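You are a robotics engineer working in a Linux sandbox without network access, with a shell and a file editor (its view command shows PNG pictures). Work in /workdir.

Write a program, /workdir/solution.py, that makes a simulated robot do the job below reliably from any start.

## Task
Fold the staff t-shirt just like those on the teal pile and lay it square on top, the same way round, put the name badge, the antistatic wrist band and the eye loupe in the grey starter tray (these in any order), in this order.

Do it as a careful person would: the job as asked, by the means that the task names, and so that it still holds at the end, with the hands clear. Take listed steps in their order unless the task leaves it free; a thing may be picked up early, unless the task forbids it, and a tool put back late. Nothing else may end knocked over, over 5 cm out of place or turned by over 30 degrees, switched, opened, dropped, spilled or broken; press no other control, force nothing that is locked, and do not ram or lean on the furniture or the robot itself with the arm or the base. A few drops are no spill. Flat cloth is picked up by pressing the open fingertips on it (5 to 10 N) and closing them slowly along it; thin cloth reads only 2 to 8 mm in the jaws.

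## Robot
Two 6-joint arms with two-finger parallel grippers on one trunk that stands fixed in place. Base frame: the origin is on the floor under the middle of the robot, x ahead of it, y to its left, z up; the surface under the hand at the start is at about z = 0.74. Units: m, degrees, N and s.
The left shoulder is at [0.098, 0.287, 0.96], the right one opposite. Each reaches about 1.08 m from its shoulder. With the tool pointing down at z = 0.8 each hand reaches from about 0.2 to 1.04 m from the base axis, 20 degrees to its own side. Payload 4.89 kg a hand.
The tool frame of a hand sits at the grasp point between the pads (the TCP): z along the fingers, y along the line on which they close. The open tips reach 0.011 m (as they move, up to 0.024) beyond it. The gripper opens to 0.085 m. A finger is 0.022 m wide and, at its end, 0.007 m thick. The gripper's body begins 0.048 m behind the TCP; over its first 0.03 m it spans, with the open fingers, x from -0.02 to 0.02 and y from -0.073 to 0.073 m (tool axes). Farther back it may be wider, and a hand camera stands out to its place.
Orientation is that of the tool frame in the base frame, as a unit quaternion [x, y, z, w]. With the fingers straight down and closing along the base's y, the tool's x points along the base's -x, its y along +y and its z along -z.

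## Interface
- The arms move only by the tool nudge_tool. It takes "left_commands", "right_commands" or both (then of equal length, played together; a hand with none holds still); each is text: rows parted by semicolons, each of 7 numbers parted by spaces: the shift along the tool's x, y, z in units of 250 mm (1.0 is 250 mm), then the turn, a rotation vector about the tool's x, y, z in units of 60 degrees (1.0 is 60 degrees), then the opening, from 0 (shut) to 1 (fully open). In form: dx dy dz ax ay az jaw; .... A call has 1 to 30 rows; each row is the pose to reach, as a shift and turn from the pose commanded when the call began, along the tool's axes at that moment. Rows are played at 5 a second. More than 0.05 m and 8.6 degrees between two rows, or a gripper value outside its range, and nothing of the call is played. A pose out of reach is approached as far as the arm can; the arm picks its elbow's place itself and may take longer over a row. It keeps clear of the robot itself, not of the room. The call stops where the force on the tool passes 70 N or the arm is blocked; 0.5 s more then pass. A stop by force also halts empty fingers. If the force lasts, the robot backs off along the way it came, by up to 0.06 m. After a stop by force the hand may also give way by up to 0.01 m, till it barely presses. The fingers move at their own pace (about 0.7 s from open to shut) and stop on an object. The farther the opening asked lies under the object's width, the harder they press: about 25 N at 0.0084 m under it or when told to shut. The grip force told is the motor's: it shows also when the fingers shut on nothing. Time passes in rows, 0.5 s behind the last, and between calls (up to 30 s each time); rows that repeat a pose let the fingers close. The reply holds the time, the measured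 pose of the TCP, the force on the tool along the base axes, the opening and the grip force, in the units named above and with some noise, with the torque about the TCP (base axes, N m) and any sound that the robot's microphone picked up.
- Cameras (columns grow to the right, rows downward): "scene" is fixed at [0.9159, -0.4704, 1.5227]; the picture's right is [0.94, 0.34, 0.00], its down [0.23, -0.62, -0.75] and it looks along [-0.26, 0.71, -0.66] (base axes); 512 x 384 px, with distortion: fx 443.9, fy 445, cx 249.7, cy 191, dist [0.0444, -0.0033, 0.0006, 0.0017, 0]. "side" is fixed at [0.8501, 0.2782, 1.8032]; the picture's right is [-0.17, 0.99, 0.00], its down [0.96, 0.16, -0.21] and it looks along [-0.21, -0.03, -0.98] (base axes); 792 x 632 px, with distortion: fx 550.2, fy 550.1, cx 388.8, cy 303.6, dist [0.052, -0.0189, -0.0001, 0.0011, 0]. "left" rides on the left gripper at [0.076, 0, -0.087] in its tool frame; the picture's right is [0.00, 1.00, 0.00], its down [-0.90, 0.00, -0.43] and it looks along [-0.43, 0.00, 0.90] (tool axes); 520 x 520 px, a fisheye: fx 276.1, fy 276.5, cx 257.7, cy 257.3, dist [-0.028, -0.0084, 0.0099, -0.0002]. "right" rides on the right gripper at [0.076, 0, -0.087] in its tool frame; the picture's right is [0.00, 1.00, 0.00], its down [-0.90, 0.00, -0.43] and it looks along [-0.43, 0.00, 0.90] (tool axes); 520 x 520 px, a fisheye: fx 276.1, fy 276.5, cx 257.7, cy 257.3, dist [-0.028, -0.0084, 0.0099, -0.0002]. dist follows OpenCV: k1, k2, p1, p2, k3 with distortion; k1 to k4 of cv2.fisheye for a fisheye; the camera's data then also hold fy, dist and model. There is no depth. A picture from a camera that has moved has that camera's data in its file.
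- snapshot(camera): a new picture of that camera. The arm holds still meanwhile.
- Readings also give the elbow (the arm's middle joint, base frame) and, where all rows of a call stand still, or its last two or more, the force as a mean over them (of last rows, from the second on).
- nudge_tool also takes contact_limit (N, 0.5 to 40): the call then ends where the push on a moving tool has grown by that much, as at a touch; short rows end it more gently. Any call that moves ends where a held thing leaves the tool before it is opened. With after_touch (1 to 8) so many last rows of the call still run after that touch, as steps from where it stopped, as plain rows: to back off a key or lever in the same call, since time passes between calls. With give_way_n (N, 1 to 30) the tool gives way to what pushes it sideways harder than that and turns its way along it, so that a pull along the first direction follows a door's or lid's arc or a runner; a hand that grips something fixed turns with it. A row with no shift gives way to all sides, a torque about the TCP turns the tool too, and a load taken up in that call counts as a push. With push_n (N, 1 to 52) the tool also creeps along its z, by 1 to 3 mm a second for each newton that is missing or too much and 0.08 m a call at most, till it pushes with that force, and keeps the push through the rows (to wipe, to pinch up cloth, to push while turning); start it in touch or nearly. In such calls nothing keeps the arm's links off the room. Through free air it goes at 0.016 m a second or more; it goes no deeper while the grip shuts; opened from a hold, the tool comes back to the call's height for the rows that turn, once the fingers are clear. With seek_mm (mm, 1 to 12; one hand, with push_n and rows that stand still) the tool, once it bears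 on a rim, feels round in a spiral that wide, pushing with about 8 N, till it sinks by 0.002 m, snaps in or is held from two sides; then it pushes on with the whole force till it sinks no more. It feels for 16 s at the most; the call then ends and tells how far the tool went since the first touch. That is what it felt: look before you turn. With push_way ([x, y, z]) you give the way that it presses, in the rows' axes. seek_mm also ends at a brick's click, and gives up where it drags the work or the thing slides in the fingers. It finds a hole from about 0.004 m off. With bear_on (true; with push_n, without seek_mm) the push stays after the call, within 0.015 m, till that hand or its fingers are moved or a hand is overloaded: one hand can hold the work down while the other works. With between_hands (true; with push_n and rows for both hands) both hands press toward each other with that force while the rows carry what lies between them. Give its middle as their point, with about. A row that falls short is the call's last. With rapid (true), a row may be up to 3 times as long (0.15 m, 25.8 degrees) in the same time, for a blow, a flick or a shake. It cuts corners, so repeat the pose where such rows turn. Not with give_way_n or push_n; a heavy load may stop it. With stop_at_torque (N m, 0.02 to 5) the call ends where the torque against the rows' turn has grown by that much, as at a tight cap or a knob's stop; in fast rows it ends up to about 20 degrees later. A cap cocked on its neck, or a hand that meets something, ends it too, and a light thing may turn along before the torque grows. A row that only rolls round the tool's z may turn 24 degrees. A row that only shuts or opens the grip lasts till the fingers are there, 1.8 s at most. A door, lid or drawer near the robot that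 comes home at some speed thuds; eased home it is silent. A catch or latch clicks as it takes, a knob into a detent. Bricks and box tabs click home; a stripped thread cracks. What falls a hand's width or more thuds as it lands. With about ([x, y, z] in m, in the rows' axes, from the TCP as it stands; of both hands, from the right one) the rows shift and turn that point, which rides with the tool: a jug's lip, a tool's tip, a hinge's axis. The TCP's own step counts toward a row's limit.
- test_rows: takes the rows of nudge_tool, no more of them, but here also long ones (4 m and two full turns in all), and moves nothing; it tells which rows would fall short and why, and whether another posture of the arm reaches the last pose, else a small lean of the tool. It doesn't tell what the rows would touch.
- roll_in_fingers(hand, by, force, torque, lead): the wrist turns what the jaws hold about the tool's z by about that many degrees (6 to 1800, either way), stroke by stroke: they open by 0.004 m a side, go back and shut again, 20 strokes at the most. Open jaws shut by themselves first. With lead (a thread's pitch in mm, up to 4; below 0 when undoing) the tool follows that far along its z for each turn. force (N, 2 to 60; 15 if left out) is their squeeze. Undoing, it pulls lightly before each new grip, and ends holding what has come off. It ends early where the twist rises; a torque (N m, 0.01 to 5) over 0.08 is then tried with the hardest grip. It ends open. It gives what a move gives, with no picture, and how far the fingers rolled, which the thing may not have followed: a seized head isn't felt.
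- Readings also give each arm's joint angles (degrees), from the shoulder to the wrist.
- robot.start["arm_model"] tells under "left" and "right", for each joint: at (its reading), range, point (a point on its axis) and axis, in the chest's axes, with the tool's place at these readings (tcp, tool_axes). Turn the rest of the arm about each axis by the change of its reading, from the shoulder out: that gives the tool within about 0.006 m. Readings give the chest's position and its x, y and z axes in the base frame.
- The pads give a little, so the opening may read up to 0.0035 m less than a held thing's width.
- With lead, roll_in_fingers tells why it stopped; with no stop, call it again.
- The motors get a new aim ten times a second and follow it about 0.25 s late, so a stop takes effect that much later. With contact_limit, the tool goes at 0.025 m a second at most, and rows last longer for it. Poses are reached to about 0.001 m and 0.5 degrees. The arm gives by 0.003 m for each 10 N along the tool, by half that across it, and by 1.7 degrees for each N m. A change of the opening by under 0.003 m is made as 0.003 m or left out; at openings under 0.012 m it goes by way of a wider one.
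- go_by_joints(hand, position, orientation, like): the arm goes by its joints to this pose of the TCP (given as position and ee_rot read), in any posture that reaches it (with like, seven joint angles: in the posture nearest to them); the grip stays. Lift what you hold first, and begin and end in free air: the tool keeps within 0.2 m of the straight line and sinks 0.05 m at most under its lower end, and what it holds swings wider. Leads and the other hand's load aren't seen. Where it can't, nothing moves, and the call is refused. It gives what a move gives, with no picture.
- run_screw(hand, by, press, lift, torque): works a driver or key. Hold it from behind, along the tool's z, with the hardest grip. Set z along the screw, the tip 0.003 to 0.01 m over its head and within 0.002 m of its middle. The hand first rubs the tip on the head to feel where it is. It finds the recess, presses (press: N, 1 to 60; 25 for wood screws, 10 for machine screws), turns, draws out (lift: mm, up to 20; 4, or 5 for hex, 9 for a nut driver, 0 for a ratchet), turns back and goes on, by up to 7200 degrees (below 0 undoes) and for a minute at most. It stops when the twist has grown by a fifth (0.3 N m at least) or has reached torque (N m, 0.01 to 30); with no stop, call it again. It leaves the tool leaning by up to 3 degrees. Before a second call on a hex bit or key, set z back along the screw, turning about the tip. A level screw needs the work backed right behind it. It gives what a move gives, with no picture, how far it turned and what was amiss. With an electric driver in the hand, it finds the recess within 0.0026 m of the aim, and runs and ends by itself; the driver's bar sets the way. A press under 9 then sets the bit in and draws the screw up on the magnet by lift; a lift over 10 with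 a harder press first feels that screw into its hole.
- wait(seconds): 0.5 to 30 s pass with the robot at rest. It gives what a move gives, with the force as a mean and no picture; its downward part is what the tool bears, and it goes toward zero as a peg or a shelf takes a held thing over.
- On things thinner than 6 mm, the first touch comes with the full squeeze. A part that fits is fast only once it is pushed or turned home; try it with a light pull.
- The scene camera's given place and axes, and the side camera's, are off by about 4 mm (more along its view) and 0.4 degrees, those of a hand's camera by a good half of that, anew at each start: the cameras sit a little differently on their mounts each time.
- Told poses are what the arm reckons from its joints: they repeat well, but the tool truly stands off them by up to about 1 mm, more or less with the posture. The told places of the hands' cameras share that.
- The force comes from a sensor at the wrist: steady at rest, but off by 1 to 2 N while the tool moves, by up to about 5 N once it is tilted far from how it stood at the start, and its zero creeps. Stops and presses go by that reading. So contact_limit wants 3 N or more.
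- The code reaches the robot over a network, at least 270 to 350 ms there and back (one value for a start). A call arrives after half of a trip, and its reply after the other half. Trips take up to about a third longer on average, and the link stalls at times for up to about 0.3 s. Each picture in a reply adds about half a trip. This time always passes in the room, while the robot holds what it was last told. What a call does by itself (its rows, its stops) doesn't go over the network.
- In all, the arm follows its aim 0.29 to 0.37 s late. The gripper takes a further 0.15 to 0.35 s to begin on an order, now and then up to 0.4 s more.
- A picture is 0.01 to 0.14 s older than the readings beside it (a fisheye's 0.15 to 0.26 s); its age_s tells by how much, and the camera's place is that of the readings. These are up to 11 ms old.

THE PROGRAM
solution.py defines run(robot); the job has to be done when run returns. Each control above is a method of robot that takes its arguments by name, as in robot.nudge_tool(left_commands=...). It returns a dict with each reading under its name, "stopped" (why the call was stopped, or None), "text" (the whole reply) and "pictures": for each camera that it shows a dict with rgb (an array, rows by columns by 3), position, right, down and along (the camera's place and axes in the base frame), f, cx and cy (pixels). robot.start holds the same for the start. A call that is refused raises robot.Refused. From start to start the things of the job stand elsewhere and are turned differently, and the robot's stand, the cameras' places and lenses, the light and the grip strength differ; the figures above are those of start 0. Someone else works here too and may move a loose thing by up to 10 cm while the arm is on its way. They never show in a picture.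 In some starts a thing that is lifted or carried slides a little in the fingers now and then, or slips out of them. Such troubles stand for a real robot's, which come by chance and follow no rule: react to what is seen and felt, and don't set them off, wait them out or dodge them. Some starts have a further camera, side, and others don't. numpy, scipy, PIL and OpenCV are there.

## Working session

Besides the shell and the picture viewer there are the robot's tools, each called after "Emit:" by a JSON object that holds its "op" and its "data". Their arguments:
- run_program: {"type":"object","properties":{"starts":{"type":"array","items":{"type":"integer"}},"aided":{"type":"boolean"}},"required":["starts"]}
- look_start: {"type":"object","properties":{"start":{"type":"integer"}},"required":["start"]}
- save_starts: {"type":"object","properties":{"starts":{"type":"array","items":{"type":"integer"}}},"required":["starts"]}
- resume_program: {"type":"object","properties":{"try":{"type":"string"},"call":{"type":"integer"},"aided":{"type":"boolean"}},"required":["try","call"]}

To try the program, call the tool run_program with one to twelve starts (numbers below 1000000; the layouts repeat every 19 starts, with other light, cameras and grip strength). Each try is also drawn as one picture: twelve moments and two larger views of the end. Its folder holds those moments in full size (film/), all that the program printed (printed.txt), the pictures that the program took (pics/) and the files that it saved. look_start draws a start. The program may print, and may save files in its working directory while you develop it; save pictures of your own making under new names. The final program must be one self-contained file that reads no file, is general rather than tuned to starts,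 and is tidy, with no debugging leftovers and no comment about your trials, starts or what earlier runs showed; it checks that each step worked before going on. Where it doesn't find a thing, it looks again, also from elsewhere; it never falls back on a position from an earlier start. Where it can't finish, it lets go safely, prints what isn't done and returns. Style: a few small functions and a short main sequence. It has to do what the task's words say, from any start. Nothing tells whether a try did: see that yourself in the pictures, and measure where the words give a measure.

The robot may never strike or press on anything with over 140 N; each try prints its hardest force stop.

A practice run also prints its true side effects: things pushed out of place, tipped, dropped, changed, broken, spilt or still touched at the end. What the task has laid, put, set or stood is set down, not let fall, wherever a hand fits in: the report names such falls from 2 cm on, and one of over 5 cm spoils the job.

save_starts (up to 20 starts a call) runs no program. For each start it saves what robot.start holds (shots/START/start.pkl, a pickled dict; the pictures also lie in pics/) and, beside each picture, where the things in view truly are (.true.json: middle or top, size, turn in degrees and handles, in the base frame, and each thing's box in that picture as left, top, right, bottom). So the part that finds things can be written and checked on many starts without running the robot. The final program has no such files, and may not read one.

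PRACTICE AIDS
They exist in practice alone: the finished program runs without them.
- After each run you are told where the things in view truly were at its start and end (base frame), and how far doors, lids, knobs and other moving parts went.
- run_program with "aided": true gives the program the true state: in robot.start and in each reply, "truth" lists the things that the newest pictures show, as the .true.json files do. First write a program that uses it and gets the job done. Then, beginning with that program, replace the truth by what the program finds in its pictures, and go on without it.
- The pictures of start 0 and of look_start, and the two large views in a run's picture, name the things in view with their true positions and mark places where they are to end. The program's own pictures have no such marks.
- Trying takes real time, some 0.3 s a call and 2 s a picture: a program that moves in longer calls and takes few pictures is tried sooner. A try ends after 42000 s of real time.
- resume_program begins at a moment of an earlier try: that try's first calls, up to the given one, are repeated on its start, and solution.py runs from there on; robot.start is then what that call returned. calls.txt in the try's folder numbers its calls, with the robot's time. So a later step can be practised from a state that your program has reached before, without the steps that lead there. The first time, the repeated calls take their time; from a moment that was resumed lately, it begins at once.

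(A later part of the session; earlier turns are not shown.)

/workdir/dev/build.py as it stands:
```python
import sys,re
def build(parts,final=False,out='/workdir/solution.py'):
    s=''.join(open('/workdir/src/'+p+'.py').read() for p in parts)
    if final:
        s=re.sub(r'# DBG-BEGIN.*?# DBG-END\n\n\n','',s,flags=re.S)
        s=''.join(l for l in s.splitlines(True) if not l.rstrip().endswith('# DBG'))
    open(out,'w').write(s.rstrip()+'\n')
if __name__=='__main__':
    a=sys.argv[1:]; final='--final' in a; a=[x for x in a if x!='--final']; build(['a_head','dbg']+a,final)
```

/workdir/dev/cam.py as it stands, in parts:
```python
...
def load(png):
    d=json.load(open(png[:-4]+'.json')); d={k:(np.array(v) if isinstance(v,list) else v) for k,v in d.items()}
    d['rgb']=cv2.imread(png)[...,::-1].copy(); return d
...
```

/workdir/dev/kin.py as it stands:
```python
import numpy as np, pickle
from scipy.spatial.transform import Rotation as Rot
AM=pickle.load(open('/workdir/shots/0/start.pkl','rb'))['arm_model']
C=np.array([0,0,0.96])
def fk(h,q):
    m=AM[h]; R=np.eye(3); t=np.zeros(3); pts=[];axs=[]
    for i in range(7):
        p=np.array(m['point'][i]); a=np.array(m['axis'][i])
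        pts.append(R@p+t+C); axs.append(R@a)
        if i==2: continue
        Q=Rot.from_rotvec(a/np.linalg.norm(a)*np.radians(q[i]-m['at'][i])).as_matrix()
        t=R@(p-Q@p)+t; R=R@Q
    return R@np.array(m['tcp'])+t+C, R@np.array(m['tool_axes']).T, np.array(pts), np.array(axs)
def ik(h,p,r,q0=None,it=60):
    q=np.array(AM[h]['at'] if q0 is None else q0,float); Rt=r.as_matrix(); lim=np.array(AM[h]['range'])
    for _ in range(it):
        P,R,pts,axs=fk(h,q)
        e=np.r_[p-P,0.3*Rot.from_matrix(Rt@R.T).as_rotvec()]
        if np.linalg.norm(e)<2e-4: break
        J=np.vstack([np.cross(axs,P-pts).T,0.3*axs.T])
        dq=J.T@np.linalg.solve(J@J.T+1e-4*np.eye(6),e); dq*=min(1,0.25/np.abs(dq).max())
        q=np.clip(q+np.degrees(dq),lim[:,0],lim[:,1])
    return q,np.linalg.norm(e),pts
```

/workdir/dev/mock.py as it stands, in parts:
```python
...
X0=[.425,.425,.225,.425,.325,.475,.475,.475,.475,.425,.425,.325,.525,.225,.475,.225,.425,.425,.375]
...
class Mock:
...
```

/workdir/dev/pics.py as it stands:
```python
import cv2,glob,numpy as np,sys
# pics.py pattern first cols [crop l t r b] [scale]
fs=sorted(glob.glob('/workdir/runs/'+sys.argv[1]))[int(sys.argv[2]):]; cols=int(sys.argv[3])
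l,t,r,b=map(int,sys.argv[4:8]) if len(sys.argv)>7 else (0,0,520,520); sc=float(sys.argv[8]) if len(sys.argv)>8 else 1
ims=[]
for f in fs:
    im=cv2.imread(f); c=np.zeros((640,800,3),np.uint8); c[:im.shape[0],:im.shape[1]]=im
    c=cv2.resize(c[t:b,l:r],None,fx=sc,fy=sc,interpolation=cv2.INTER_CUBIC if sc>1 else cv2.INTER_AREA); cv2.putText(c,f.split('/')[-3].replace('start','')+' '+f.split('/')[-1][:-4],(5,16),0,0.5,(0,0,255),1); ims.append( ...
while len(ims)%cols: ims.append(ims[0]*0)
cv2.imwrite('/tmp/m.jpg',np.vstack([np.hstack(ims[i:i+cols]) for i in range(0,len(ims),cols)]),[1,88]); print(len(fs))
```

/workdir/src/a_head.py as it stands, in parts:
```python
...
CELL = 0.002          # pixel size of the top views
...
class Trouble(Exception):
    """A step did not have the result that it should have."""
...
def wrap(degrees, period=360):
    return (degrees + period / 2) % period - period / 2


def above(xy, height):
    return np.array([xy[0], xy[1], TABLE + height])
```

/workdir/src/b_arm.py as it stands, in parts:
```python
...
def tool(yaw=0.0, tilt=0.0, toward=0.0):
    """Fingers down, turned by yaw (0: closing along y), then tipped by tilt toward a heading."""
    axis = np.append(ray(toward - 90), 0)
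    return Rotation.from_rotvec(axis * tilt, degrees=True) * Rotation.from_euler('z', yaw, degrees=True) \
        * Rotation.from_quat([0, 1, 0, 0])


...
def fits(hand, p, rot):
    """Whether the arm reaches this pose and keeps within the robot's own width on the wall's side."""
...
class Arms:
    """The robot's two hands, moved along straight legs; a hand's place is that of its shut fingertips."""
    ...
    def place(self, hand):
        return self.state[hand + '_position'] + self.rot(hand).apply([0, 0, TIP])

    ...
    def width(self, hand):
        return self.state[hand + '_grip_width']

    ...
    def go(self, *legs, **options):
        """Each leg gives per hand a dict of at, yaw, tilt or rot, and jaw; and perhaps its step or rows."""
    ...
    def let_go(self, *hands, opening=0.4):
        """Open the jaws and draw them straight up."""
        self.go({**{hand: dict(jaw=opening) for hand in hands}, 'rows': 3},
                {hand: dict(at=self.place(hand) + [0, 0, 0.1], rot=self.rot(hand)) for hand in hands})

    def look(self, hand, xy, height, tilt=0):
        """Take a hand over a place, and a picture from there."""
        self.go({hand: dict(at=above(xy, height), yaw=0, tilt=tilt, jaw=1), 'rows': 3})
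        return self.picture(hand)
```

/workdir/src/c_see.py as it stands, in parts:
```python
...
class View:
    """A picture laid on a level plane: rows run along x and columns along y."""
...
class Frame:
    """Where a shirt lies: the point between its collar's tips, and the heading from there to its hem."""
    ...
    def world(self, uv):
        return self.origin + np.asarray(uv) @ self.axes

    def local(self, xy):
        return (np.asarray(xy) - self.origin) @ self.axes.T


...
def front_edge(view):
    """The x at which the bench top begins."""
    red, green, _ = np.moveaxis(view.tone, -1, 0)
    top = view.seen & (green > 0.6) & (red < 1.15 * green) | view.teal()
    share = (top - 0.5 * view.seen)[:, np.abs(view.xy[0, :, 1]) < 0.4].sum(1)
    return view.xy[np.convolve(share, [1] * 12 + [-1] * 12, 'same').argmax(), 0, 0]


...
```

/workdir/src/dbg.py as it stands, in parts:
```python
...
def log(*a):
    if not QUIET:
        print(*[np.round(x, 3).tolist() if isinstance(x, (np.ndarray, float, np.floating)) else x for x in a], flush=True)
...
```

View /tmp/m.jpg

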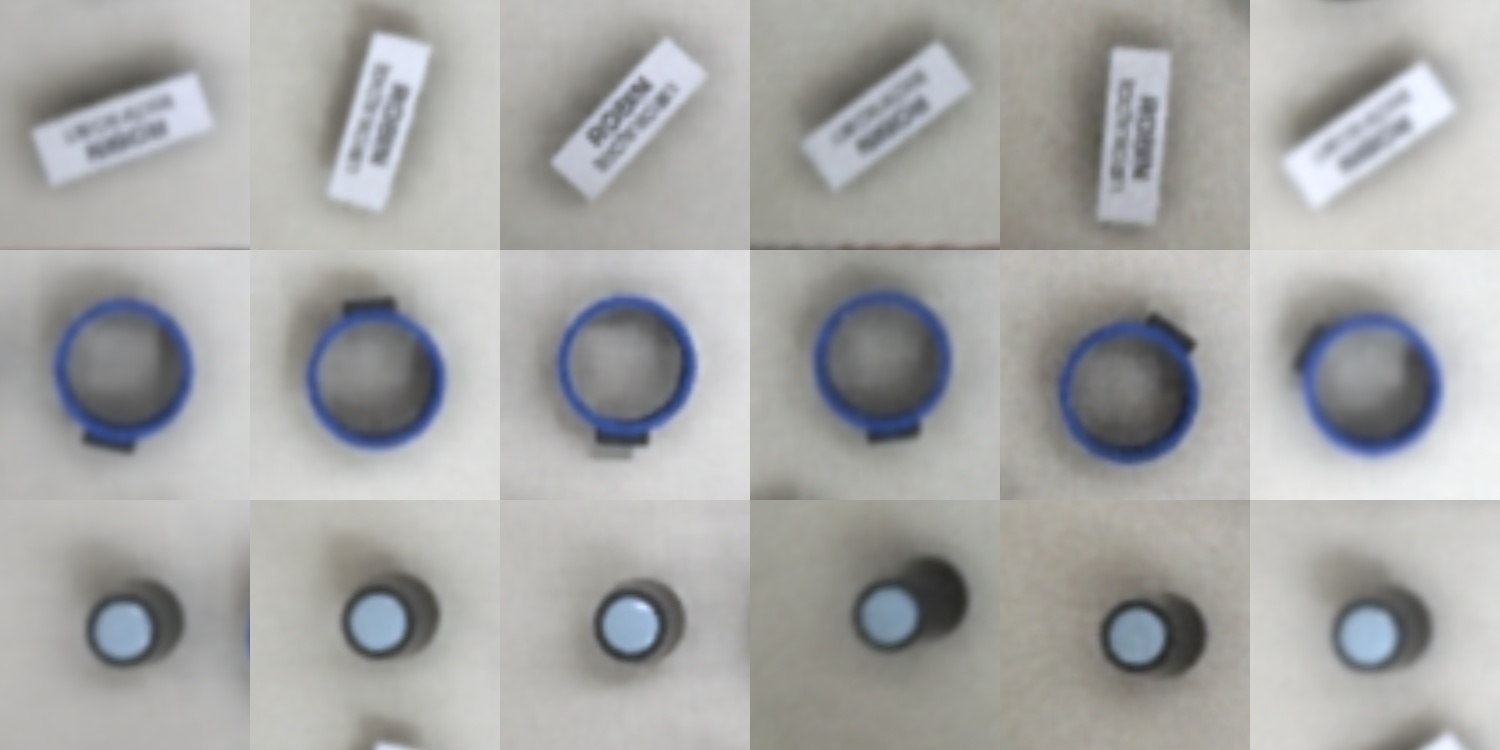

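```bash
cd /workdir; cat > src/e_things.py <<'E'
# ---------------------------------------------------------------- the small things

class Thing(NamedTuple):
    width: float      # between the jaws
    height: float
    mark: tuple       # size of the part by which it is recognised
    contrast: float   # how much that part stands out at least
    slot: tuple = ()  # its place in the tray


TRAY = Thing(0.13, 0.03, (0.138, 0.198), 0.45)
THINGS = {'name badge': Thing(0.024, 0.016, (0.024, 0.07), 0.3, (-0.025, -0.048)),
          'wrist band': Thing(0.056, 0.019, (0.056, 0.056), 0.3, (0.011, 0.011)),
          'eye loupe': Thing(0.037, 0.034, (0.024, 0.024), 0.3, (-0.014, 0.065))}
CARRY = 0.042         # how high a small thing is lifted


def likeness(view, name):
    """How much each spot looks like this thing's mark, from 0 to 1."""
    red, green, blue = np.moveaxis(view.tone, -1, 0)
    if name == 'wrist band':
        return np.clip((blue / green - 1.2) / 0.5, 0, 1)
    if name == 'eye loupe':
        return np.clip((blue / red - 1.17) / 0.08, 0, 1) * np.clip(green / 0.2 - 2, 0, 1) * (blue > green)
    return np.clip((blue / red - 1.03) / 0.08, 0, 1) * (green < 1.12 * red) * (green > 0.25)


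def stencil(name, angle, cell):
    """Weights that compare a thing's mark, turned by an angle, with what lies around it."""
    size = np.array(THINGS.get(name, TRAY).mark)
    half = int((np.hypot(*size) / 2 + 0.012) / cell)
    grid = np.stack(np.mgrid[-half:half + 1, -half:half + 1], -1) * cell
    out = (np.abs(Frame((0, 0), angle).local(grid)) - size / 2).max(-1)
    if size[0] == size[1]:
        out = np.linalg.norm(grid, axis=-1) - size[0] / 2
    if name == 'wrist band':
        out = np.maximum(out, -0.006 - out)
    inside, around = out <= 0, (out > 0) & (out < 0.01)
    return inside / inside.sum() - around / around.sum()


def find(picture, name, centre, reach, tray=None):
    """The Frame of a thing that lies on the bench within reach of a place and outside this tray, if any does."""
    thing, cell = THINGS.get(name, TRAY), 0.001 if name in THINGS else CELL
    view = View(picture, thing.height, np.subtract(centre, reach + 0.11), np.add(centre, reach + 0.11), cell)
    score = likeness(view, name).astype(np.float32) * view.seen
    allowed = (np.abs(view.xy - centre) < reach).all(-1)
    if tray is not None:
        allowed &= (np.abs(tray.local(view.xy)) > np.array(TRAY.mark) / 2 + 0.008).any(-1)
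    trials = []
    for angle in range(0, 180, 2) if thing.mark[0] < thing.mark[1] else [90]:
        contrast = cv2.GaussianBlur(cv2.filter2D(score, -1, stencil(name, angle, cell)), (0, 0), 1) * allowed
        trials.append((contrast.max(), angle, *view.xy.reshape(-1, 2)[contrast.argmax()]))
    contrast, angle, *middle = max(trials)
    find.contrast, find.frame = contrast, Frame(middle, angle)  # DBG
    return Frame(middle, angle) if contrast > thing.contrast else None


def holding(thing, xy, floor, yaw, tilt, lean):
    """The pose of a hand that has a thing between its pads, with the fingertips just clear of the floor."""
    rot = tool(yaw, tilt, yaw) * Rotation.from_euler('x', lean, degrees=True)
    across, closing, along = rot.as_matrix().T
    low = 0.002 + 0.011 * abs(across[2]) + (thing.width / 2 + 0.012) * abs(closing[2])
    middle = above(xy, floor + thing.height / 2)
    return middle + along * (low - thing.height / 2) / along[2], rot


def plan_carry(name, lying, tray, attempt):
    """The least leaning pair of poses in which the left hand can take a thing and set it in the tray."""
    thing = THINGS[name]
    oblong = thing.mark[0] < thing.mark[1]
    yaws = [lying.down - 180, lying.down] if oblong else [-90 + (0, 30, -30)[attempt % 3]]
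    choices = [(abs(tilt) + 3 * abs(lean) + abs(yaw + 90) / 10, yaw, tilt, lean)
               for yaw in yaws for tilt in range(-54, 1, 3) for lean in range(-21, 22, 3)]
    for _, yaw, tilt, lean in sorted(choices):
        take = holding(thing, lying.origin, 0, yaw, tilt, lean)
        put = holding(thing, tray.world(thing.slot), 0.004, tray.down - 180, tilt, lean)
        if all(fits('left', p + [0, 0, lift], rot) for p, rot in (take, put) for lift in (0, 0.1)):
            return take, put
    raise Trouble(f'the {name} is out of reach')


def survey_things(arms, front, name):
    """Where the tray is, and where a thing lies outside it."""
    for x, y in (0.27, 0.28), (0.18, 0.2), (0.36, 0.2):
        picture = arms.look('left', (front + x, y), 0.3)
        tray = find(picture, 'tray', (front + 0.3, 0.29), 0.24)
        lying = tray and find(picture, name, (front + 0.25, 0.29), 0.25, tray)
        if lying:
            return tray, lying
    raise Trouble(f'the {name if tray else "tray"} is not to be seen')


def approach(arms, name, tray, lying, attempt):
    """Hover over a thing until it is seen to lie where the hand is about to take it; returns the two poses."""
    for _ in range(3):
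        (p, rot), _ = plan_carry(name, lying, tray, attempt)
        arms.go({'left': dict(at=p - rot.apply([0, 0, 0.02]) + [0, 0, 0.1], rot=rot, jaw=1)}, {'rows': 2})
        picture = arms.picture('left')
        was, lying = lying, find(picture, name, lying.origin, 0.12, tray)
        if not lying:
            break
        if np.linalg.norm(lying.origin - was.origin) < 0.02:
            return plan_carry(name, lying, tray, attempt)
    raise Trouble(f'the {name} is no longer where it was')


def set_down(arms, p, rot):
    """Carry the held thing over a pose and lower it until it touches; returns how far above the pose that was."""
    arms.go({'left': dict(at=[*arms.place('left')[:2], p[2] + CARRY - 0.002], rot=arms.rot('left')), 'step': 0.02},
            {'left': dict(at=p + [0, 0, CARRY - 0.002], rot=rot), 'step': 0.025}, {'rows': 2})
    arms.go({'left': dict(at=p - [0, 0, 0.004], rot=rot), 'step': 0.004}, contact_limit=3.5)
    return arms.place('left')[2] - p[2]


def put_in_tray(arms, front, name, attempt):
    thing = THINGS[name]
    tray, lying = survey_things(arms, front, name)
    take, put = approach(arms, name, tray, lying, attempt)
    log(name, 'tray', tray.origin, tray.down, 'at', lying.origin, lying.down, 'z', take[1].apply([0, 0, 1]))  # DBG
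    wide = min(1, (thing.width + 0.026) / 0.085)
    arms.go({'left': dict(at=take[0] + [0, 0, 0.04], rot=take[1], jaw=wide), 'rows': 4})
    if arms.go({'left': dict(at=take[0], rot=take[1]), 'step': 0.005}, contact_limit=6):
        raise Trouble(f'something is in the way of the fingers at the {name}')
    arms.go({'left': dict(jaw=(thing.width - 0.012) / 0.085), 'rows': 4})
    if abs(arms.width('left') - thing.width) > 0.008:
        raise Trouble(f'the {name} is not in the jaws')
    blocked = set_down(arms, *put) > 0.009
    if blocked:
        set_down(arms, *take)
    arms.let_go('left', opening=(thing.width + 0.012) / 0.085)
    if blocked:
        raise Trouble(f'something is in the way of the {name} in the tray')
E
cat > src/x5.py <<'E'


def run(robot):
    arms = Arms(robot)
    try:
        front = front_edge(View(arms.look('right', (0.55, -0.18), 0.5, 12), 0))
        arms.look('right', (front + 0.2, -0.3), 0.3)
        for name in THINGS:
            for attempt in range(3):
                try:
                    put_in_tray(arms, front, name, attempt)
                    break
                except Trouble as trouble:
                    print(trouble)
                    arms.let_go('left', opening=0.9)
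            arms.look('left', (front + 0.3, 0.28), 0.22)
    except Exception as e:
        import traceback
        print('FAILED', repr(e)[:200], [f.lineno for f in traceback.extract_tb(e.__traceback__)])
E
python3 dev/build.py b_arm c_see e_things x5; cd dev; cat > t4.py <<'E'
import sys,os,glob,pickle,json,time; sys.path.insert(0,'/workdir'); from solution import *; import cam
from mock import X0
def truths(k):
    T={}
    for f in glob.glob(f'/workdir/shots/{k%19}/pics/*.true.json'):
        for t in json.load(open(f))['things']: T[t['name']]=t
    return T
N={'tray':'grey starter tray inside','name badge':'name badge','wrist band':'antistatic wrist band','eye loupe':'eye loupe'}
if __name__=='__main__':
  for f in sorted(glob.glob('/workdir/runs/007*/pics/007_left.png')):
    k=int(f.split('start')[1].split('/')[0]); x0=X0[k%19]; p=cam.load(f); T=truths(k); out=[]; tray=None; t0=time.time()
    for n,tn in N.items():
        fr=find(p,n,(x0+0.27,0.29),0.25,tray); t=T[tn]; c=np.array((t.get('centre') or t['top'])[:2]); tray=tray or fr
        out.append('%s %.2f %s %d'%(n[:6],find.contrast,np.round((find.frame.origin-c)*1000).astype(int),wrap(find.frame.down-t['yaw'],180)))
    print(k,' | '.join(out),round(time.time()-t0,1))
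E
python3 t4.py
cat > m2.py <<'E'
import sys,os; sys.path.insert(0,'/workdir'); import solution as S, numpy as np
from mock import Mock,X0
from t4 import truths,N
os.makedirs('/tmp/mock',exist_ok=True); os.chdir('/tmp/mock'); S.QUIET=True; S.log=lambda *a:print('    ',a[0],np.round(a[-1],2))
for k in map(int,sys.argv[1:]):
    m=Mock(k); x0=m.x0; T=truths(k)
    S.front_edge=lambda v:x0
    S.find=lambda p,n,*a:S.Frame((T[N[n]].get('centre') or T[N[n]]['top'])[:2],T[N[n]]['yaw']%180)
    S.Arms.width=lambda s,h:s.state[h+'_grip_width']+0.01
    print('== start',k,x0); S.run(m); print('time',round(m.t),'calls',m.n)
E
python3 m2.py 0 2 5 12 13 14 17 18
```

```text
0 tray 0.85 [-3  2] 0 | name b 0.74 [-1  0] 0 | wrist  0.54 [2 0] 12 | eye lo 0.88 [-3  0] 76 2.7
12 tray 0.79 [-3 -1] 1 | name b 0.64 [ 1 -2] 0 | wrist  0.51 [-2  0] -5 | eye lo 0.87 [ 1 -2] 1 2.6
15 tray 0.87 [-3  0] -1 | name b 0.63 [ 3 -2] -1 | wrist  0.54 [ 4 -1] 3 | eye lo 0.86 [ 0 -3] 13 2.6
18 tray 0.86 [ 0 -5] 0 | name b 0.65 [ 4 -5] -1 | wrist  0.52 [ 5 -3] -8 | eye lo 0.81 [ 3 -6] -25 2.6
2 tray 0.78 [-9 -4] 0 | name b 0.35 [-4 -4] -1 | wrist  0.58 [-7 -2] 35 | eye lo 0.81 [-5 -5] -19 2.6
5 tray 0.82 [-5  2] 1 | name b 0.61 [-4  2] -1 | wrist  0.54 [-4  1] -59 | eye lo 0.90 [-5  2] -6 2.6
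== start 0 0.425
     name badge [ 0.  0. -1.]
     wrist band [ 0.  0. -1.]
     eye loupe [-0.    0.1  -0.99]
time 81 calls 40
== start 2 0.225
     name badge [-0.31  0.03 -0.95]
     wrist band [ 0.  0. -1.]
     eye loupe [-0.    0.21 -0.98]
time 79 calls 40
== start 5 0.475
     name badge [-0.09  0.13 -0.99]
     wrist band [-0.    0.26 -0.97]
     eye loupe [-0.    0.45 -0.89]
time 80 calls 40
== start 12 0.525
     name badge [-0.02  0.11 -0.99]
     wrist band [-0.    0.05 -1.  ]
     eye loupe [-0.    0.26 -0.97]
time 79 calls 40
== start 13 0.225
     name badge [-0.14  0.07 -0.99]
     wrist band [-0.    0.21 -0.98]
     eye loupe [-0.    0.41 -0.91]
time 80 calls 40
== start 14 0.475
  !! call 5 {'left wall': 0.01} {'left': [0.75, 0.28, 1.06]}
     name badge [-0.22  0.14 -0.97]
     wrist band [-0.    0.16 -0.99]
     eye loupe [-0.    0.36 -0.93]
time 78 calls 40
== start 17 0.425
     name badge [ 0.  0. -1.]
     wrist band [ 0.  0. -1.]
     eye loupe [-0.    0.45 -0.89]
time 81 calls 40
== start 18 0.375
     name badge [-0.03  0.04 -1.  ]
     wrist band [-0.    0.05 -1.  ]
     eye loupe [-0.    0.45 -0.89]
time 80 calls 40
```

```bash
cd /workdir; python3 - <<'E'
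s=open('src/b_arm.py').read()
s=s.replace("""        self.go({hand: dict(at=above(xy, height), yaw=0, tilt=tilt, jaw=1), 'rows': 3})
""","""        self.go({hand: dict(at=above(xy, height), yaw=0, tilt=tilt, jaw=1), 'rows': 3}, {'rows': 2})
""")
open('src/b_arm.py','w').write(s)
s=open('src/e_things.py').read()
s=s.replace("(0.27, 0.28), (0.18, 0.2)","(0.27, 0.26), (0.18, 0.2)")
s=s.replace("""    log(name, 'tray', tray.origin, tray.down, 'at', lying.origin, lying.down, 'z', take[1].apply([0, 0, 1]))  # DBG
""","""    log(name, 'at', lying.origin, 'c', find.contrast, find.frame.origin)  # DBG
""")
open('src/e_things.py','w').write(s)
s=open('src/x5.py').read()
s=s.replace("(front + 0.3, 0.28), 0.22","(front + 0.3, 0.26), 0.22")
open('src/x5.py','w').write(s)
E
python3 dev/build.py b_arm c_see e_things x5
```

```text
(no output)
```

Emit:
{"op": "run_program", "data": {"starts": [190,192,195,199,203,208]}}

```text
start 190: the program ran to its end; ended at 95 s after 40 calls; force stops 0; side effects: none; picture: runs/012_start190/film.png
truly, at the start (base frame, m): teal staff t-shirt middle [0.639, -0.113, 0.784], its own corners (two of the hem, then the upper outer ends) [[0.545, -0.114, 0.744], [0.652, -0.095, 0.742], [0.55, -0.235, 0.752], [0.575, -0.048, 0.741]], the middle of its top edge [0.748, -0.154, 0.744], 12% lying open; name badge middle [0.488, 0.315, 0.748], turned 110.0 degrees; grey starter tray inside top [0.738, 0.255, 0.744], turned -106.0 degrees; antistatic wrist band middle [0.578, 0.314, 0.749], turned -102.0 degrees; eye loupe middle [0.587, 0.391, 0.757], turned -166.0 degrees; grey starter tray middle [0.738, 0.255, 0.755], turned -106.0 degrees
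truly, at the end (base frame, m): teal staff t-shirt middle [0.639, -0.113, 0.784], its own corners (two of the hem, then the upper outer ends) [[0.545, -0.114, 0.744], [0.652, -0.095, 0.742], [0.55, -0.235, 0.752], [0.575, -0.048, 0.741]], the middle of its top edge [0.748, -0.154, 0.744], 12% lying open; name badge middle [0.701, 0.218, 0.752], turned 74.0 degrees; grey starter tray inside top [0.738, 0.255, 0.744], turned -106.0 degrees; antistatic wrist band middle [0.752, 0.263, 0.753], turned -117.0 degrees; eye loupe middle [0.743, 0.325, 0.761], turned 178.0 degrees; grey starter tray middle [0.738, 0.255, 0.755], turned -106.0 degrees; folded teal t-shirt middle [0.655, -0.634, 0.769], turned -89.0 degrees
name badge at [0.486, 0.315] c 0.8989999890327454 [0.489, 0.314]
wrist band at [0.58, 0.314] c 0.7269999980926514 [0.582, 0.315]
eye loupe at [0.585, 0.392] c 0.8980000019073486 [0.588, 0.389]

start 192: the program ran to its end; ended at 94 s after 40 calls; force stops 0; side effects: none; picture: runs/012_start192/film.png
truly, at the start (base frame, m): teal staff t-shirt middle [0.467, -0.084, 0.784], its own corners (two of the hem, then the upper outer ends) [[0.373, -0.091, 0.745], [0.478, -0.066, 0.742], [0.384, -0.211, 0.752], [0.4, -0.023, 0.741]], the middle of its top edge [0.577, -0.119, 0.744], 12% lying open; name badge middle [0.297, 0.359, 0.748], turned 175.0 degrees; grey starter tray inside top [0.562, 0.31, 0.744], turned -94.0 degrees; antistatic wrist band middle [0.375, 0.289, 0.749], turned 55.0 degrees; eye loupe middle [0.421, 0.435, 0.757], turned -71.0 degrees; grey starter tray middle [0.562, 0.31, 0.755], turned -94.0 degrees
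truly, at the end (base frame, m): teal staff t-shirt middle [0.467, -0.084, 0.784], its own corners (two of the hem, then the upper outer ends) [[0.373, -0.091, 0.745], [0.478, -0.066, 0.742], [0.384, -0.211, 0.752], [0.4, -0.023, 0.741]], the middle of its top edge [0.577, -0.119, 0.744], 12% lying open; name badge middle [0.532, 0.26, 0.752], turned 86.0 degrees; grey starter tray inside top [0.562, 0.31, 0.744], turned -94.0 degrees; antistatic wrist band middle [0.574, 0.312, 0.753], turned 49.0 degrees; eye loupe middle [0.55, 0.372, 0.761], turned -75.0 degrees; grey starter tray middle [0.562, 0.31, 0.755], turned -94.0 degrees; folded teal t-shirt middle [0.454, -0.596, 0.769], turned -88.0 degrees; folded teal t-shirt middle [0.459, -0.602, 0.749], turned -90.0 degrees
name badge at [0.296, 0.357] c 0.800000011920929 [0.297, 0.358]
wrist band at [0.371, 0.288] c 0.6779999732971191 [0.371, 0.294]
eye loupe at [0.42, 0.433] c 0.8809999823570251 [0.42, 0.435]

start 195: the program ran to its end; ended at 95 s after 40 calls; force stops 0; side effects: none; picture: runs/012_start195/film.png
truly, at the start (base frame, m): teal staff t-shirt middle [0.759, -0.101, 0.784], its own corners (two of the hem, then the upper outer ends) [[0.665, -0.112, 0.744], [0.769, -0.081, 0.742], [0.683, -0.232, 0.752], [0.688, -0.043, 0.741]], the middle of its top edge [0.871, -0.13, 0.744], 12% lying open; name badge middle [0.566, 0.398, 0.748], turned 125.0 degrees; grey starter tray inside top [0.788, 0.408, 0.744], turned -99.0 degrees; antistatic wrist band middle [0.612, 0.289, 0.749], turned 149.0 degrees; eye loupe middle [0.638, 0.405, 0.757], turned -84.0 degrees
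truly, at the end (base frame, m): teal staff t-shirt middle [0.759, -0.101, 0.784], its own corners (two of the hem, then the upper outer ends) [[0.665, -0.112, 0.744], [0.769, -0.081, 0.742], [0.683, -0.232, 0.752], [0.688, -0.043, 0.741]], the middle of its top edge [0.871, -0.13, 0.744], 12% lying open; name badge middle [0.753, 0.362, 0.752], turned 80.0 degrees; grey starter tray inside top [0.788, 0.408, 0.744], turned -99.0 degrees; antistatic wrist band middle [0.801, 0.417, 0.753], turned 140.0 degrees; eye loupe middle [0.784, 0.473, 0.761], turned -93.0 degrees; grey starter tray middle [0.788, 0.408, 0.755], turned -99.0 degrees; folded teal t-shirt middle [0.705, -0.634, 0.769], turned -89.0 degrees
name badge at [0.566, 0.398] c 0.8669999837875366 [0.566, 0.399]
wrist band at [0.611, 0.288] c 0.6620000004768372 [0.611, 0.288]
eye loupe at [0.637, 0.406] c 0.8849999904632568 [0.639, 0.405]

start 199: the program ran to its end; ended at 92 s after 40 calls; force stops 0; side effects: none; picture: runs/012_start199/film.png
truly, at the start (base frame, m): teal staff t-shirt middle [0.691, -0.113, 0.784], its own corners (two of the hem, then the upper outer ends) [[0.597, -0.114, 0.745], [0.704, -0.095, 0.742], [0.601, -0.235, 0.752], [0.628, -0.048, 0.741]], the middle of its top edge [0.8, -0.154, 0.744], 12% lying open; name badge middle [0.488, 0.31, 0.748], turned -77.0 degrees; grey starter tray inside top [0.75, 0.308, 0.744], turned -92.0 degrees; antistatic wrist band middle [0.561, 0.288, 0.749], turned -96.0 degrees; eye loupe middle [0.617, 0.408, 0.757], turned -27.0 degrees
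truly, at the end (base frame, m): teal staff t-shirt middle [0.691, -0.113, 0.784], its own corners (two of the hem, then the upper outer ends) [[0.597, -0.114, 0.745], [0.704, -0.095, 0.742], [0.601, -0.235, 0.752], [0.628, -0.048, 0.741]], the middle of its top edge [0.8, -0.154, 0.744], 12% lying open; name badge middle [0.72, 0.255, 0.752], turned -92.0 degrees; grey starter tray inside top [0.75, 0.308, 0.744], turned -92.0 degrees; antistatic wrist band middle [0.757, 0.312, 0.753], turned -97.0 degrees; eye loupe middle [0.734, 0.368, 0.761], turned -29.0 degrees; grey starter tray middle [0.75, 0.308, 0.755], turned -92.0 degrees; folded teal t-shirt middle [0.655, -0.634, 0.769], turned -89.0 degrees
name badge at [0.486, 0.306] c 0.6610000133514404 [0.485, 0.312]
wrist band at [0.562, 0.285] c 0.7070000171661377 [0.561, 0.291]
eye loupe at [0.615, 0.404] c 0.8769999742507935 [0.615, 0.41]

start 203: the program ran to its end; ended at 92 s after 40 calls; force stops 0; side effects: none; picture: runs/012_start203/film.png
truly, at the start (base frame, m): teal staff t-shirt middle [0.433, -0.145, 0.784], its own corners (two of the hem, then the upper outer ends) [[0.338, -0.138, 0.744], [0.446, -0.128, 0.742], [0.332, -0.259, 0.752], [0.375, -0.075, 0.741]], the middle of its top edge [0.537, -0.196, 0.744], 12% lying open; name badge middle [0.316, 0.31, 0.748], turned -118.0 degrees; grey starter tray inside top [0.537, 0.411, 0.744], turned -87.0 degrees; antistatic wrist band middle [0.403, 0.276, 0.749], turned -83.0 degrees; eye loupe middle [0.403, 0.391, 0.757], turned -4.0 degrees; grey starter tray middle [0.537, 0.411, 0.755], turned -87.0 degrees
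truly, at the end (base frame, m): teal staff t-shirt middle [0.433, -0.145, 0.784], its own corners (two of the hem, then the upper outer ends) [[0.338, -0.138, 0.744], [0.446, -0.128, 0.742], [0.332, -0.259, 0.752], [0.375, -0.075, 0.741]], the middle of its top edge [0.537, -0.196, 0.744], 12% lying open; name badge middle [0.517, 0.358, 0.752], turned -86.0 degrees; grey starter tray inside top [0.537, 0.411, 0.744], turned -87.0 degrees; antistatic wrist band middle [0.548, 0.417, 0.753], turned -80.0 degrees; eye loupe middle [0.519, 0.472, 0.761], turned 0.0 degrees; grey starter tray middle [0.537, 0.411, 0.755], turned -87.0 degrees; folded teal t-shirt middle [0.452, -0.618, 0.769], turned -91.0 degrees
name badge at [0.317, 0.306] c 0.6129999756813049 [0.314, 0.31]
wrist band at [0.407, 0.273] c 0.6800000071525574 [0.404, 0.276]
eye loupe at [0.404, 0.387] c 0.875 [0.401, 0.389]

start 208: the program ran to its end; ended at 92 s after 40 calls; force stops 0; side effects: none; picture: runs/012_start208/film.png
truly, at the start (base frame, m): teal staff t-shirt middle [0.563, -0.065, 0.784], its own corners (two of the hem, then the upper outer ends) [[0.468, -0.062, 0.745], [0.575, -0.047, 0.742], [0.467, -0.183, 0.752], [0.501, 0.003, 0.741]], the middle of its top edge [0.669, -0.11, 0.744], 12% lying open; name badge middle [0.441, 0.39, 0.748], turned 127.0 degrees; grey starter tray inside top [0.679, 0.367, 0.744], turned -104.0 degrees; antistatic wrist band middle [0.526, 0.335, 0.749], turned -82.0 degrees; eye loupe middle [0.486, 0.489, 0.757], turned -65.0 degrees; grey starter tray middle [0.679, 0.367, 0.755], turned -104.0 degrees
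truly, at the end (base frame, m): teal staff t-shirt middle [0.563, -0.065, 0.784], its own corners (two of the hem, then the upper outer ends) [[0.468, -0.062, 0.745], [0.575, -0.047, 0.742], [0.467, -0.183, 0.752], [0.501, 0.003, 0.741]], the middle of its top edge [0.669, -0.11, 0.744], 12% lying open; name badge middle [0.639, 0.321, 0.752], turned 76.0 degrees; grey starter tray inside top [0.679, 0.367, 0.744], turned -104.0 degrees; antistatic wrist band middle [0.689, 0.366, 0.753], turned -97.0 degrees; eye loupe middle [0.678, 0.431, 0.761], turned -78.0 degrees; grey starter tray middle [0.679, 0.367, 0.755], turned -104.0 degrees; folded teal t-shirt middle [0.606, -0.534, 0.769], turned -87.0 degrees; folded teal t-shirt middle [0.611, -0.539, 0.749], turned -90.0 degrees
name badge at [0.436, 0.389] c 0.875 [0.438, 0.391]
wrist band at [0.525, 0.334] c 0.6909999847412109 [0.528, 0.34]
eye loupe at [0.481, 0.49] c 0.9049999713897705 [0.485, 0.49]
```

```bash
cd /workdir; sed -E 's/ r\[.*w[0-9.]+ / /' runs/012_start195/trace.txt | cut -c1-150 | sed -n 3,40p; ls runs/012_start195/pics | tr '\n' ' '; python3 dev/pics.py '012*/pics/040_left.png' 0 3 0 0 520 400 1.0
```

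```text
   t=10.2/10 l[0.748, 0.26, 1.064] f[-0.4, -0.4, 0.3] w85.3  
   t=16.1/18 l[0.569, 0.392, 0.887] f[-0.1, -0.8, 0.8] w85.3  
   t=19.1/22 l[0.569, 0.396, 0.808] f[-0.7, -0.9, 0.6] w50.5  
   t=21.9/24 l[0.567, 0.396, 0.767] f[-0.3, -0.9, 0.3] w50.5 {'contact_limit': 6} 
   t=24.3/27 l[0.567, 0.396, 0.767] f[-0.6, -0.4, 0.3] w23.9  
   t=27.9/32 l[0.752, 0.359, 0.812] f[-0.3, -0.7, -0.4] w23.9  
   t=31.4/36 l[0.752, 0.36, 0.771] f[-0.5, -1.0, 1.0] w23.6 {'contact_limit': 3.5} stopped in row 12 (left hand): the force on the tool changed by as 
   t=34.2/39 l[0.753, 0.36, 0.871] f[-0.2, -0.3, 0.8] w36.3  
   t=38.2/42 l[0.778, 0.26, 0.984] f[-0.1, -0.5, 0.3] w85.3  
   t=40.7/45 l[0.748, 0.26, 1.064] f[-0.1, -0.1, 0.2] w85.3  
   t=45.6/50 l[0.611, 0.28, 0.886] f[-0.7, -0.6, -0.3] w85.3  
   t=48.0/53 l[0.611, 0.284, 0.808] f[0.0, -1.1, 0.5] w82.5  
   t=50.8/55 l[0.611, 0.284, 0.767] f[-1.1, -0.2, 0.2] w82.5 {'contact_limit': 6} 
   t=53.2/58 l[0.611, 0.284, 0.768] f[-1.0, -0.3, 0.7] w55.5  
   t=57.2/63 l[0.798, 0.41, 0.811] f[-0.6, -0.3, -0.8] w55.5  
   t=60.5/68 l[0.798, 0.412, 0.771] f[-0.8, -0.4, 0.6] w55.5 {'contact_limit': 3.5} stopped in row 11 (left hand): the force on the tool changed by as
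   t=63.1/71 l[0.799, 0.412, 0.871] f[-0.5, -0.8, -0.6] w68.5  
   t=67.1/74 l[0.779, 0.26, 0.984] f[-0.2, 0.0, 0.6] w85.3  
   t=69.6/77 l[0.747, 0.26, 1.064] f[0.2, -0.6, 0.5] w85.3  
   t=74.5/82 l[0.638, 0.392, 0.887] f[-0.5, -1.0, 0.1] w85.3  
   t=76.8/85 l[0.639, 0.399, 0.808] f[-1.1, -1.3, -0.6] w63.2  
   t=79.4/87 l[0.639, 0.399, 0.768] f[-0.3, -0.5, 0.2] w63.2 {'contact_limit': 6} 
   t=81.6/90 l[0.639, 0.399, 0.768] f[-0.8, -0.4, 0.3] w37.2  
   t=85.0/94 l[0.782, 0.467, 0.812] f[-0.8, -0.9, -1.3] w37.2  
   t=88.4/99 l[0.783, 0.467, 0.772] f[-0.6, -0.9, 0.2] w37.2 {'contact_limit': 3.5} stopped in row 11 (left hand): the force on the tool changed by as
   t=90.8/102 l[0.783, 0.466, 0.872] f[-0.7, -0.3, -0.1] w48.7  
   t=94.8/105 l[0.777, 0.26, 0.984] f[0.2, -0.8, 0.0] w85.3  
000_left.json 000_left.png 000_right.json 000_right.png 000_scene.json 000_scene.png 000_side.json 000_side.png 002_right.json 002_right.png 005_right.json 005_right.png 007_left.json 007_left.png 010_left.json 010_left.png 021_left.json 021_left.png 024_left.json 024_left.png 026_left.json 026_left.png 038_left.json 038_left.png 040_left.json 040_left.png 043_left.json 043_left.png 054_left.json 054_left.png 6
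```

View /tmp/m.jpg

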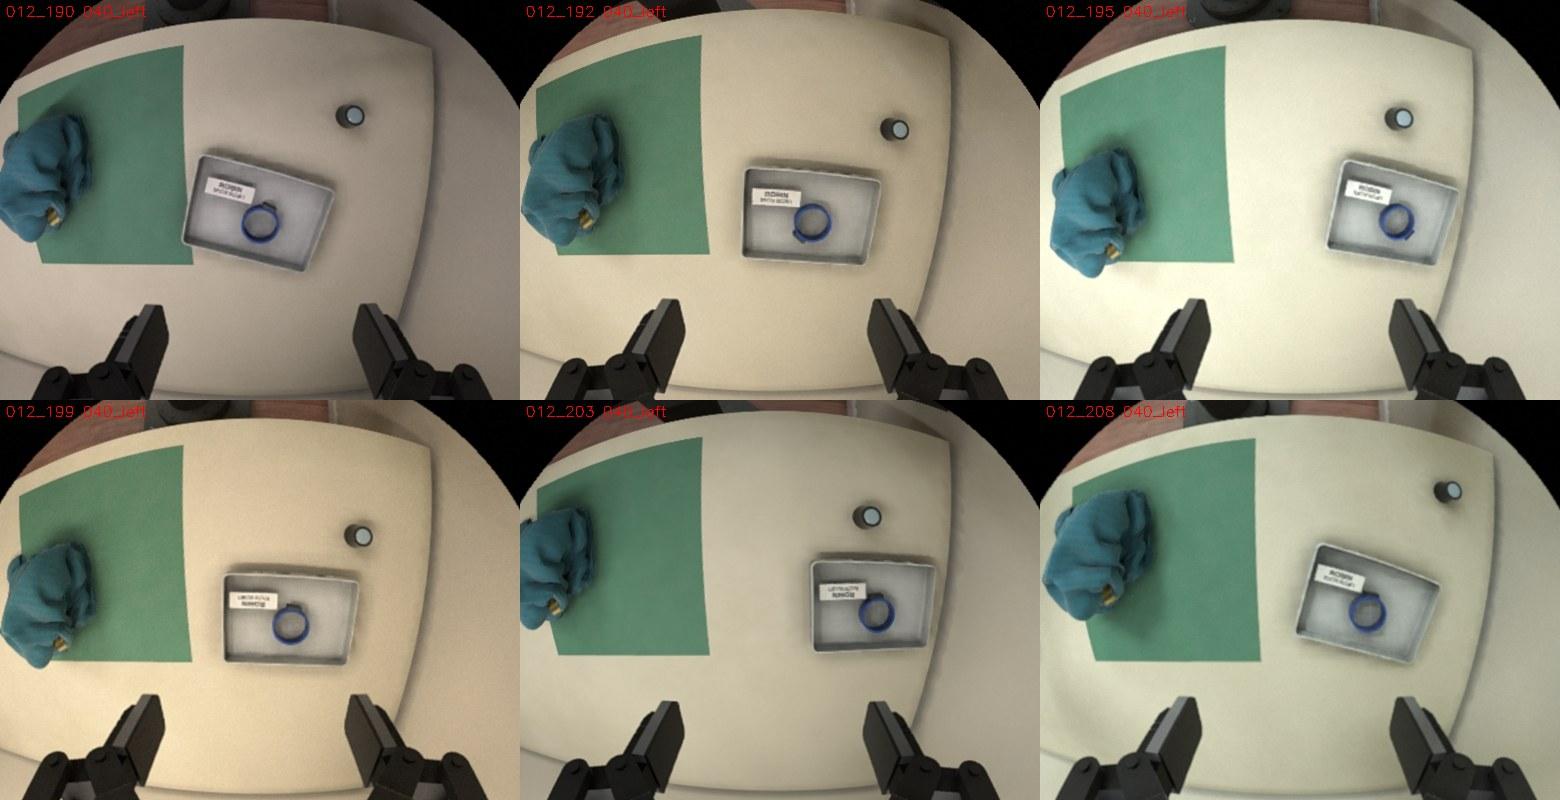

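```bash
cd /workdir; grep -l "left the tool" runs/*/trace.txt runs/*/printed.txt 2>/dev/null; cd dev; cat > t6.py <<'E'
from t4 import *
import solution as S
old=S.likeness
def lk(view,name):
    red, green, blue = np.moveaxis(view.tone, -1, 0)
    if name!='name badge': return old(view,name)
    g=np.clip((blue / red - 1.0) / 0.08, 0, 1) * (green < 1.12 * red)
    if MODE==0: return g*np.minimum(green/np.percentile(green[view.seen],70),1.3)
    if MODE==1: return g*np.clip(cv2.dilate(green,np.ones((5,5)))/np.percentile(green[view.seen],70),0,1.3)
    if MODE==2:
        c=cv2.morphologyEx(green,cv2.MORPH_CLOSE,np.ones((7,7))); return np.log(c)
S.likeness=lk
for MODE in (0,2):
  for d in sorted(glob.glob('/workdir/runs/012*')):
    k=int(d.split('start')[1]); x0=X0[k%19]; out=[]
    for n in ('007','024','040','054'):
        p=cam.load(d+f'/pics/{n}_left.png'); tray=find(p,'tray',(x0+0.3,0.29),0.24); ct=find.contrast
        find(p,'name badge',(x0+0.25,0.29),0.25,tray); co=find.contrast
        view=View(p,0.02,tray.origin-0.16,tray.origin+0.16,0.001); sc=lk(view,'name badge').astype(np.float32); al=(np.abs(tray.local(view.xy))<[0.055,0.085]).all(-1)
        ci=max((cv2.filter2D(sc,-1,stencil('name badge',a,0.001))*al).max() for a in range(0,180,6))
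        out.append('T%.2f out %.2f in %.2f'%(ct,co,ci))
    print(MODE,k,' | '.join(out))
E
python3 t6.py
```

```text
runs/008_start62/trace.txt
runs/009_start0/trace.txt
runs/009_start22/trace.txt
runs/008_start62/printed.txt
runs/009_start0/printed.txt
runs/009_start22/printed.txt
0 190 T0.76 out 0.76 in 0.30 | T0.79 out 0.15 in 0.33 | T0.74 out 0.15 in 0.40 | T0.71 out 0.17 in 0.44
0 192 T0.84 out 0.77 in 0.31 | T0.84 out 0.18 in 0.37 | T0.78 out 0.19 in 0.46 | T0.77 out 0.16 in 0.48
0 195 T0.85 out 0.82 in 0.29 | T0.85 out 0.20 in 0.34 | T0.79 out 0.20 in 0.43 | T0.75 out 0.34 in 0.46
0 199 T0.85 out 0.84 in 0.30 | T0.85 out 0.14 in 0.37 | T0.81 out 0.14 in 0.45 | T0.80 out 0.16 in 0.46
0 203 T0.84 out 0.80 in 0.32 | T0.84 out 0.17 in 0.36 | T0.78 out 0.18 in 0.46 | T0.71 out 0.25 in 0.49
0 208 T0.81 out 0.83 in 0.22 | T0.81 out 0.21 in 0.37 | T0.76 out 0.22 in 0.45 | T0.69 out 0.29 in 0.48
2 190 T0.76 out 0.63 in 0.19 | T0.79 out 0.66 in 0.36 | T0.74 out 0.65 in 0.42 | T0.71 out 0.24 in 0.47
2 192 T0.84 out 0.74 in 0.19 | T0.84 out 0.73 in 0.46 | T0.78 out 0.72 in 0.54 | T0.77 out 0.21 in 0.57
2 195 T0.85 out 0.63 in 0.17 | T0.85 out 0.63 in 0.40 | T0.79 out 0.62 in 0.50 | T0.75 out 0.18 in 0.52
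2 199 T0.85 out 0.57 in 0.18 | T0.85 out 0.58 in 0.41 | T0.81 out 0.58 in 0.52 | T0.80 out 0.20 in 0.55
2 203 T0.84 out 0.76 in 0.19 | T0.84 out 0.75 in 0.40 | T0.78 out 0.73 in 0.54 | T0.71 out 0.20 in 0.56
2 208 T0.81 out 0.62 in 0.15 | T0.81 out 0.62 in 0.43 | T0.76 out 0.61 in 0.54 | T0.69 out 0.18 in 0.56
```

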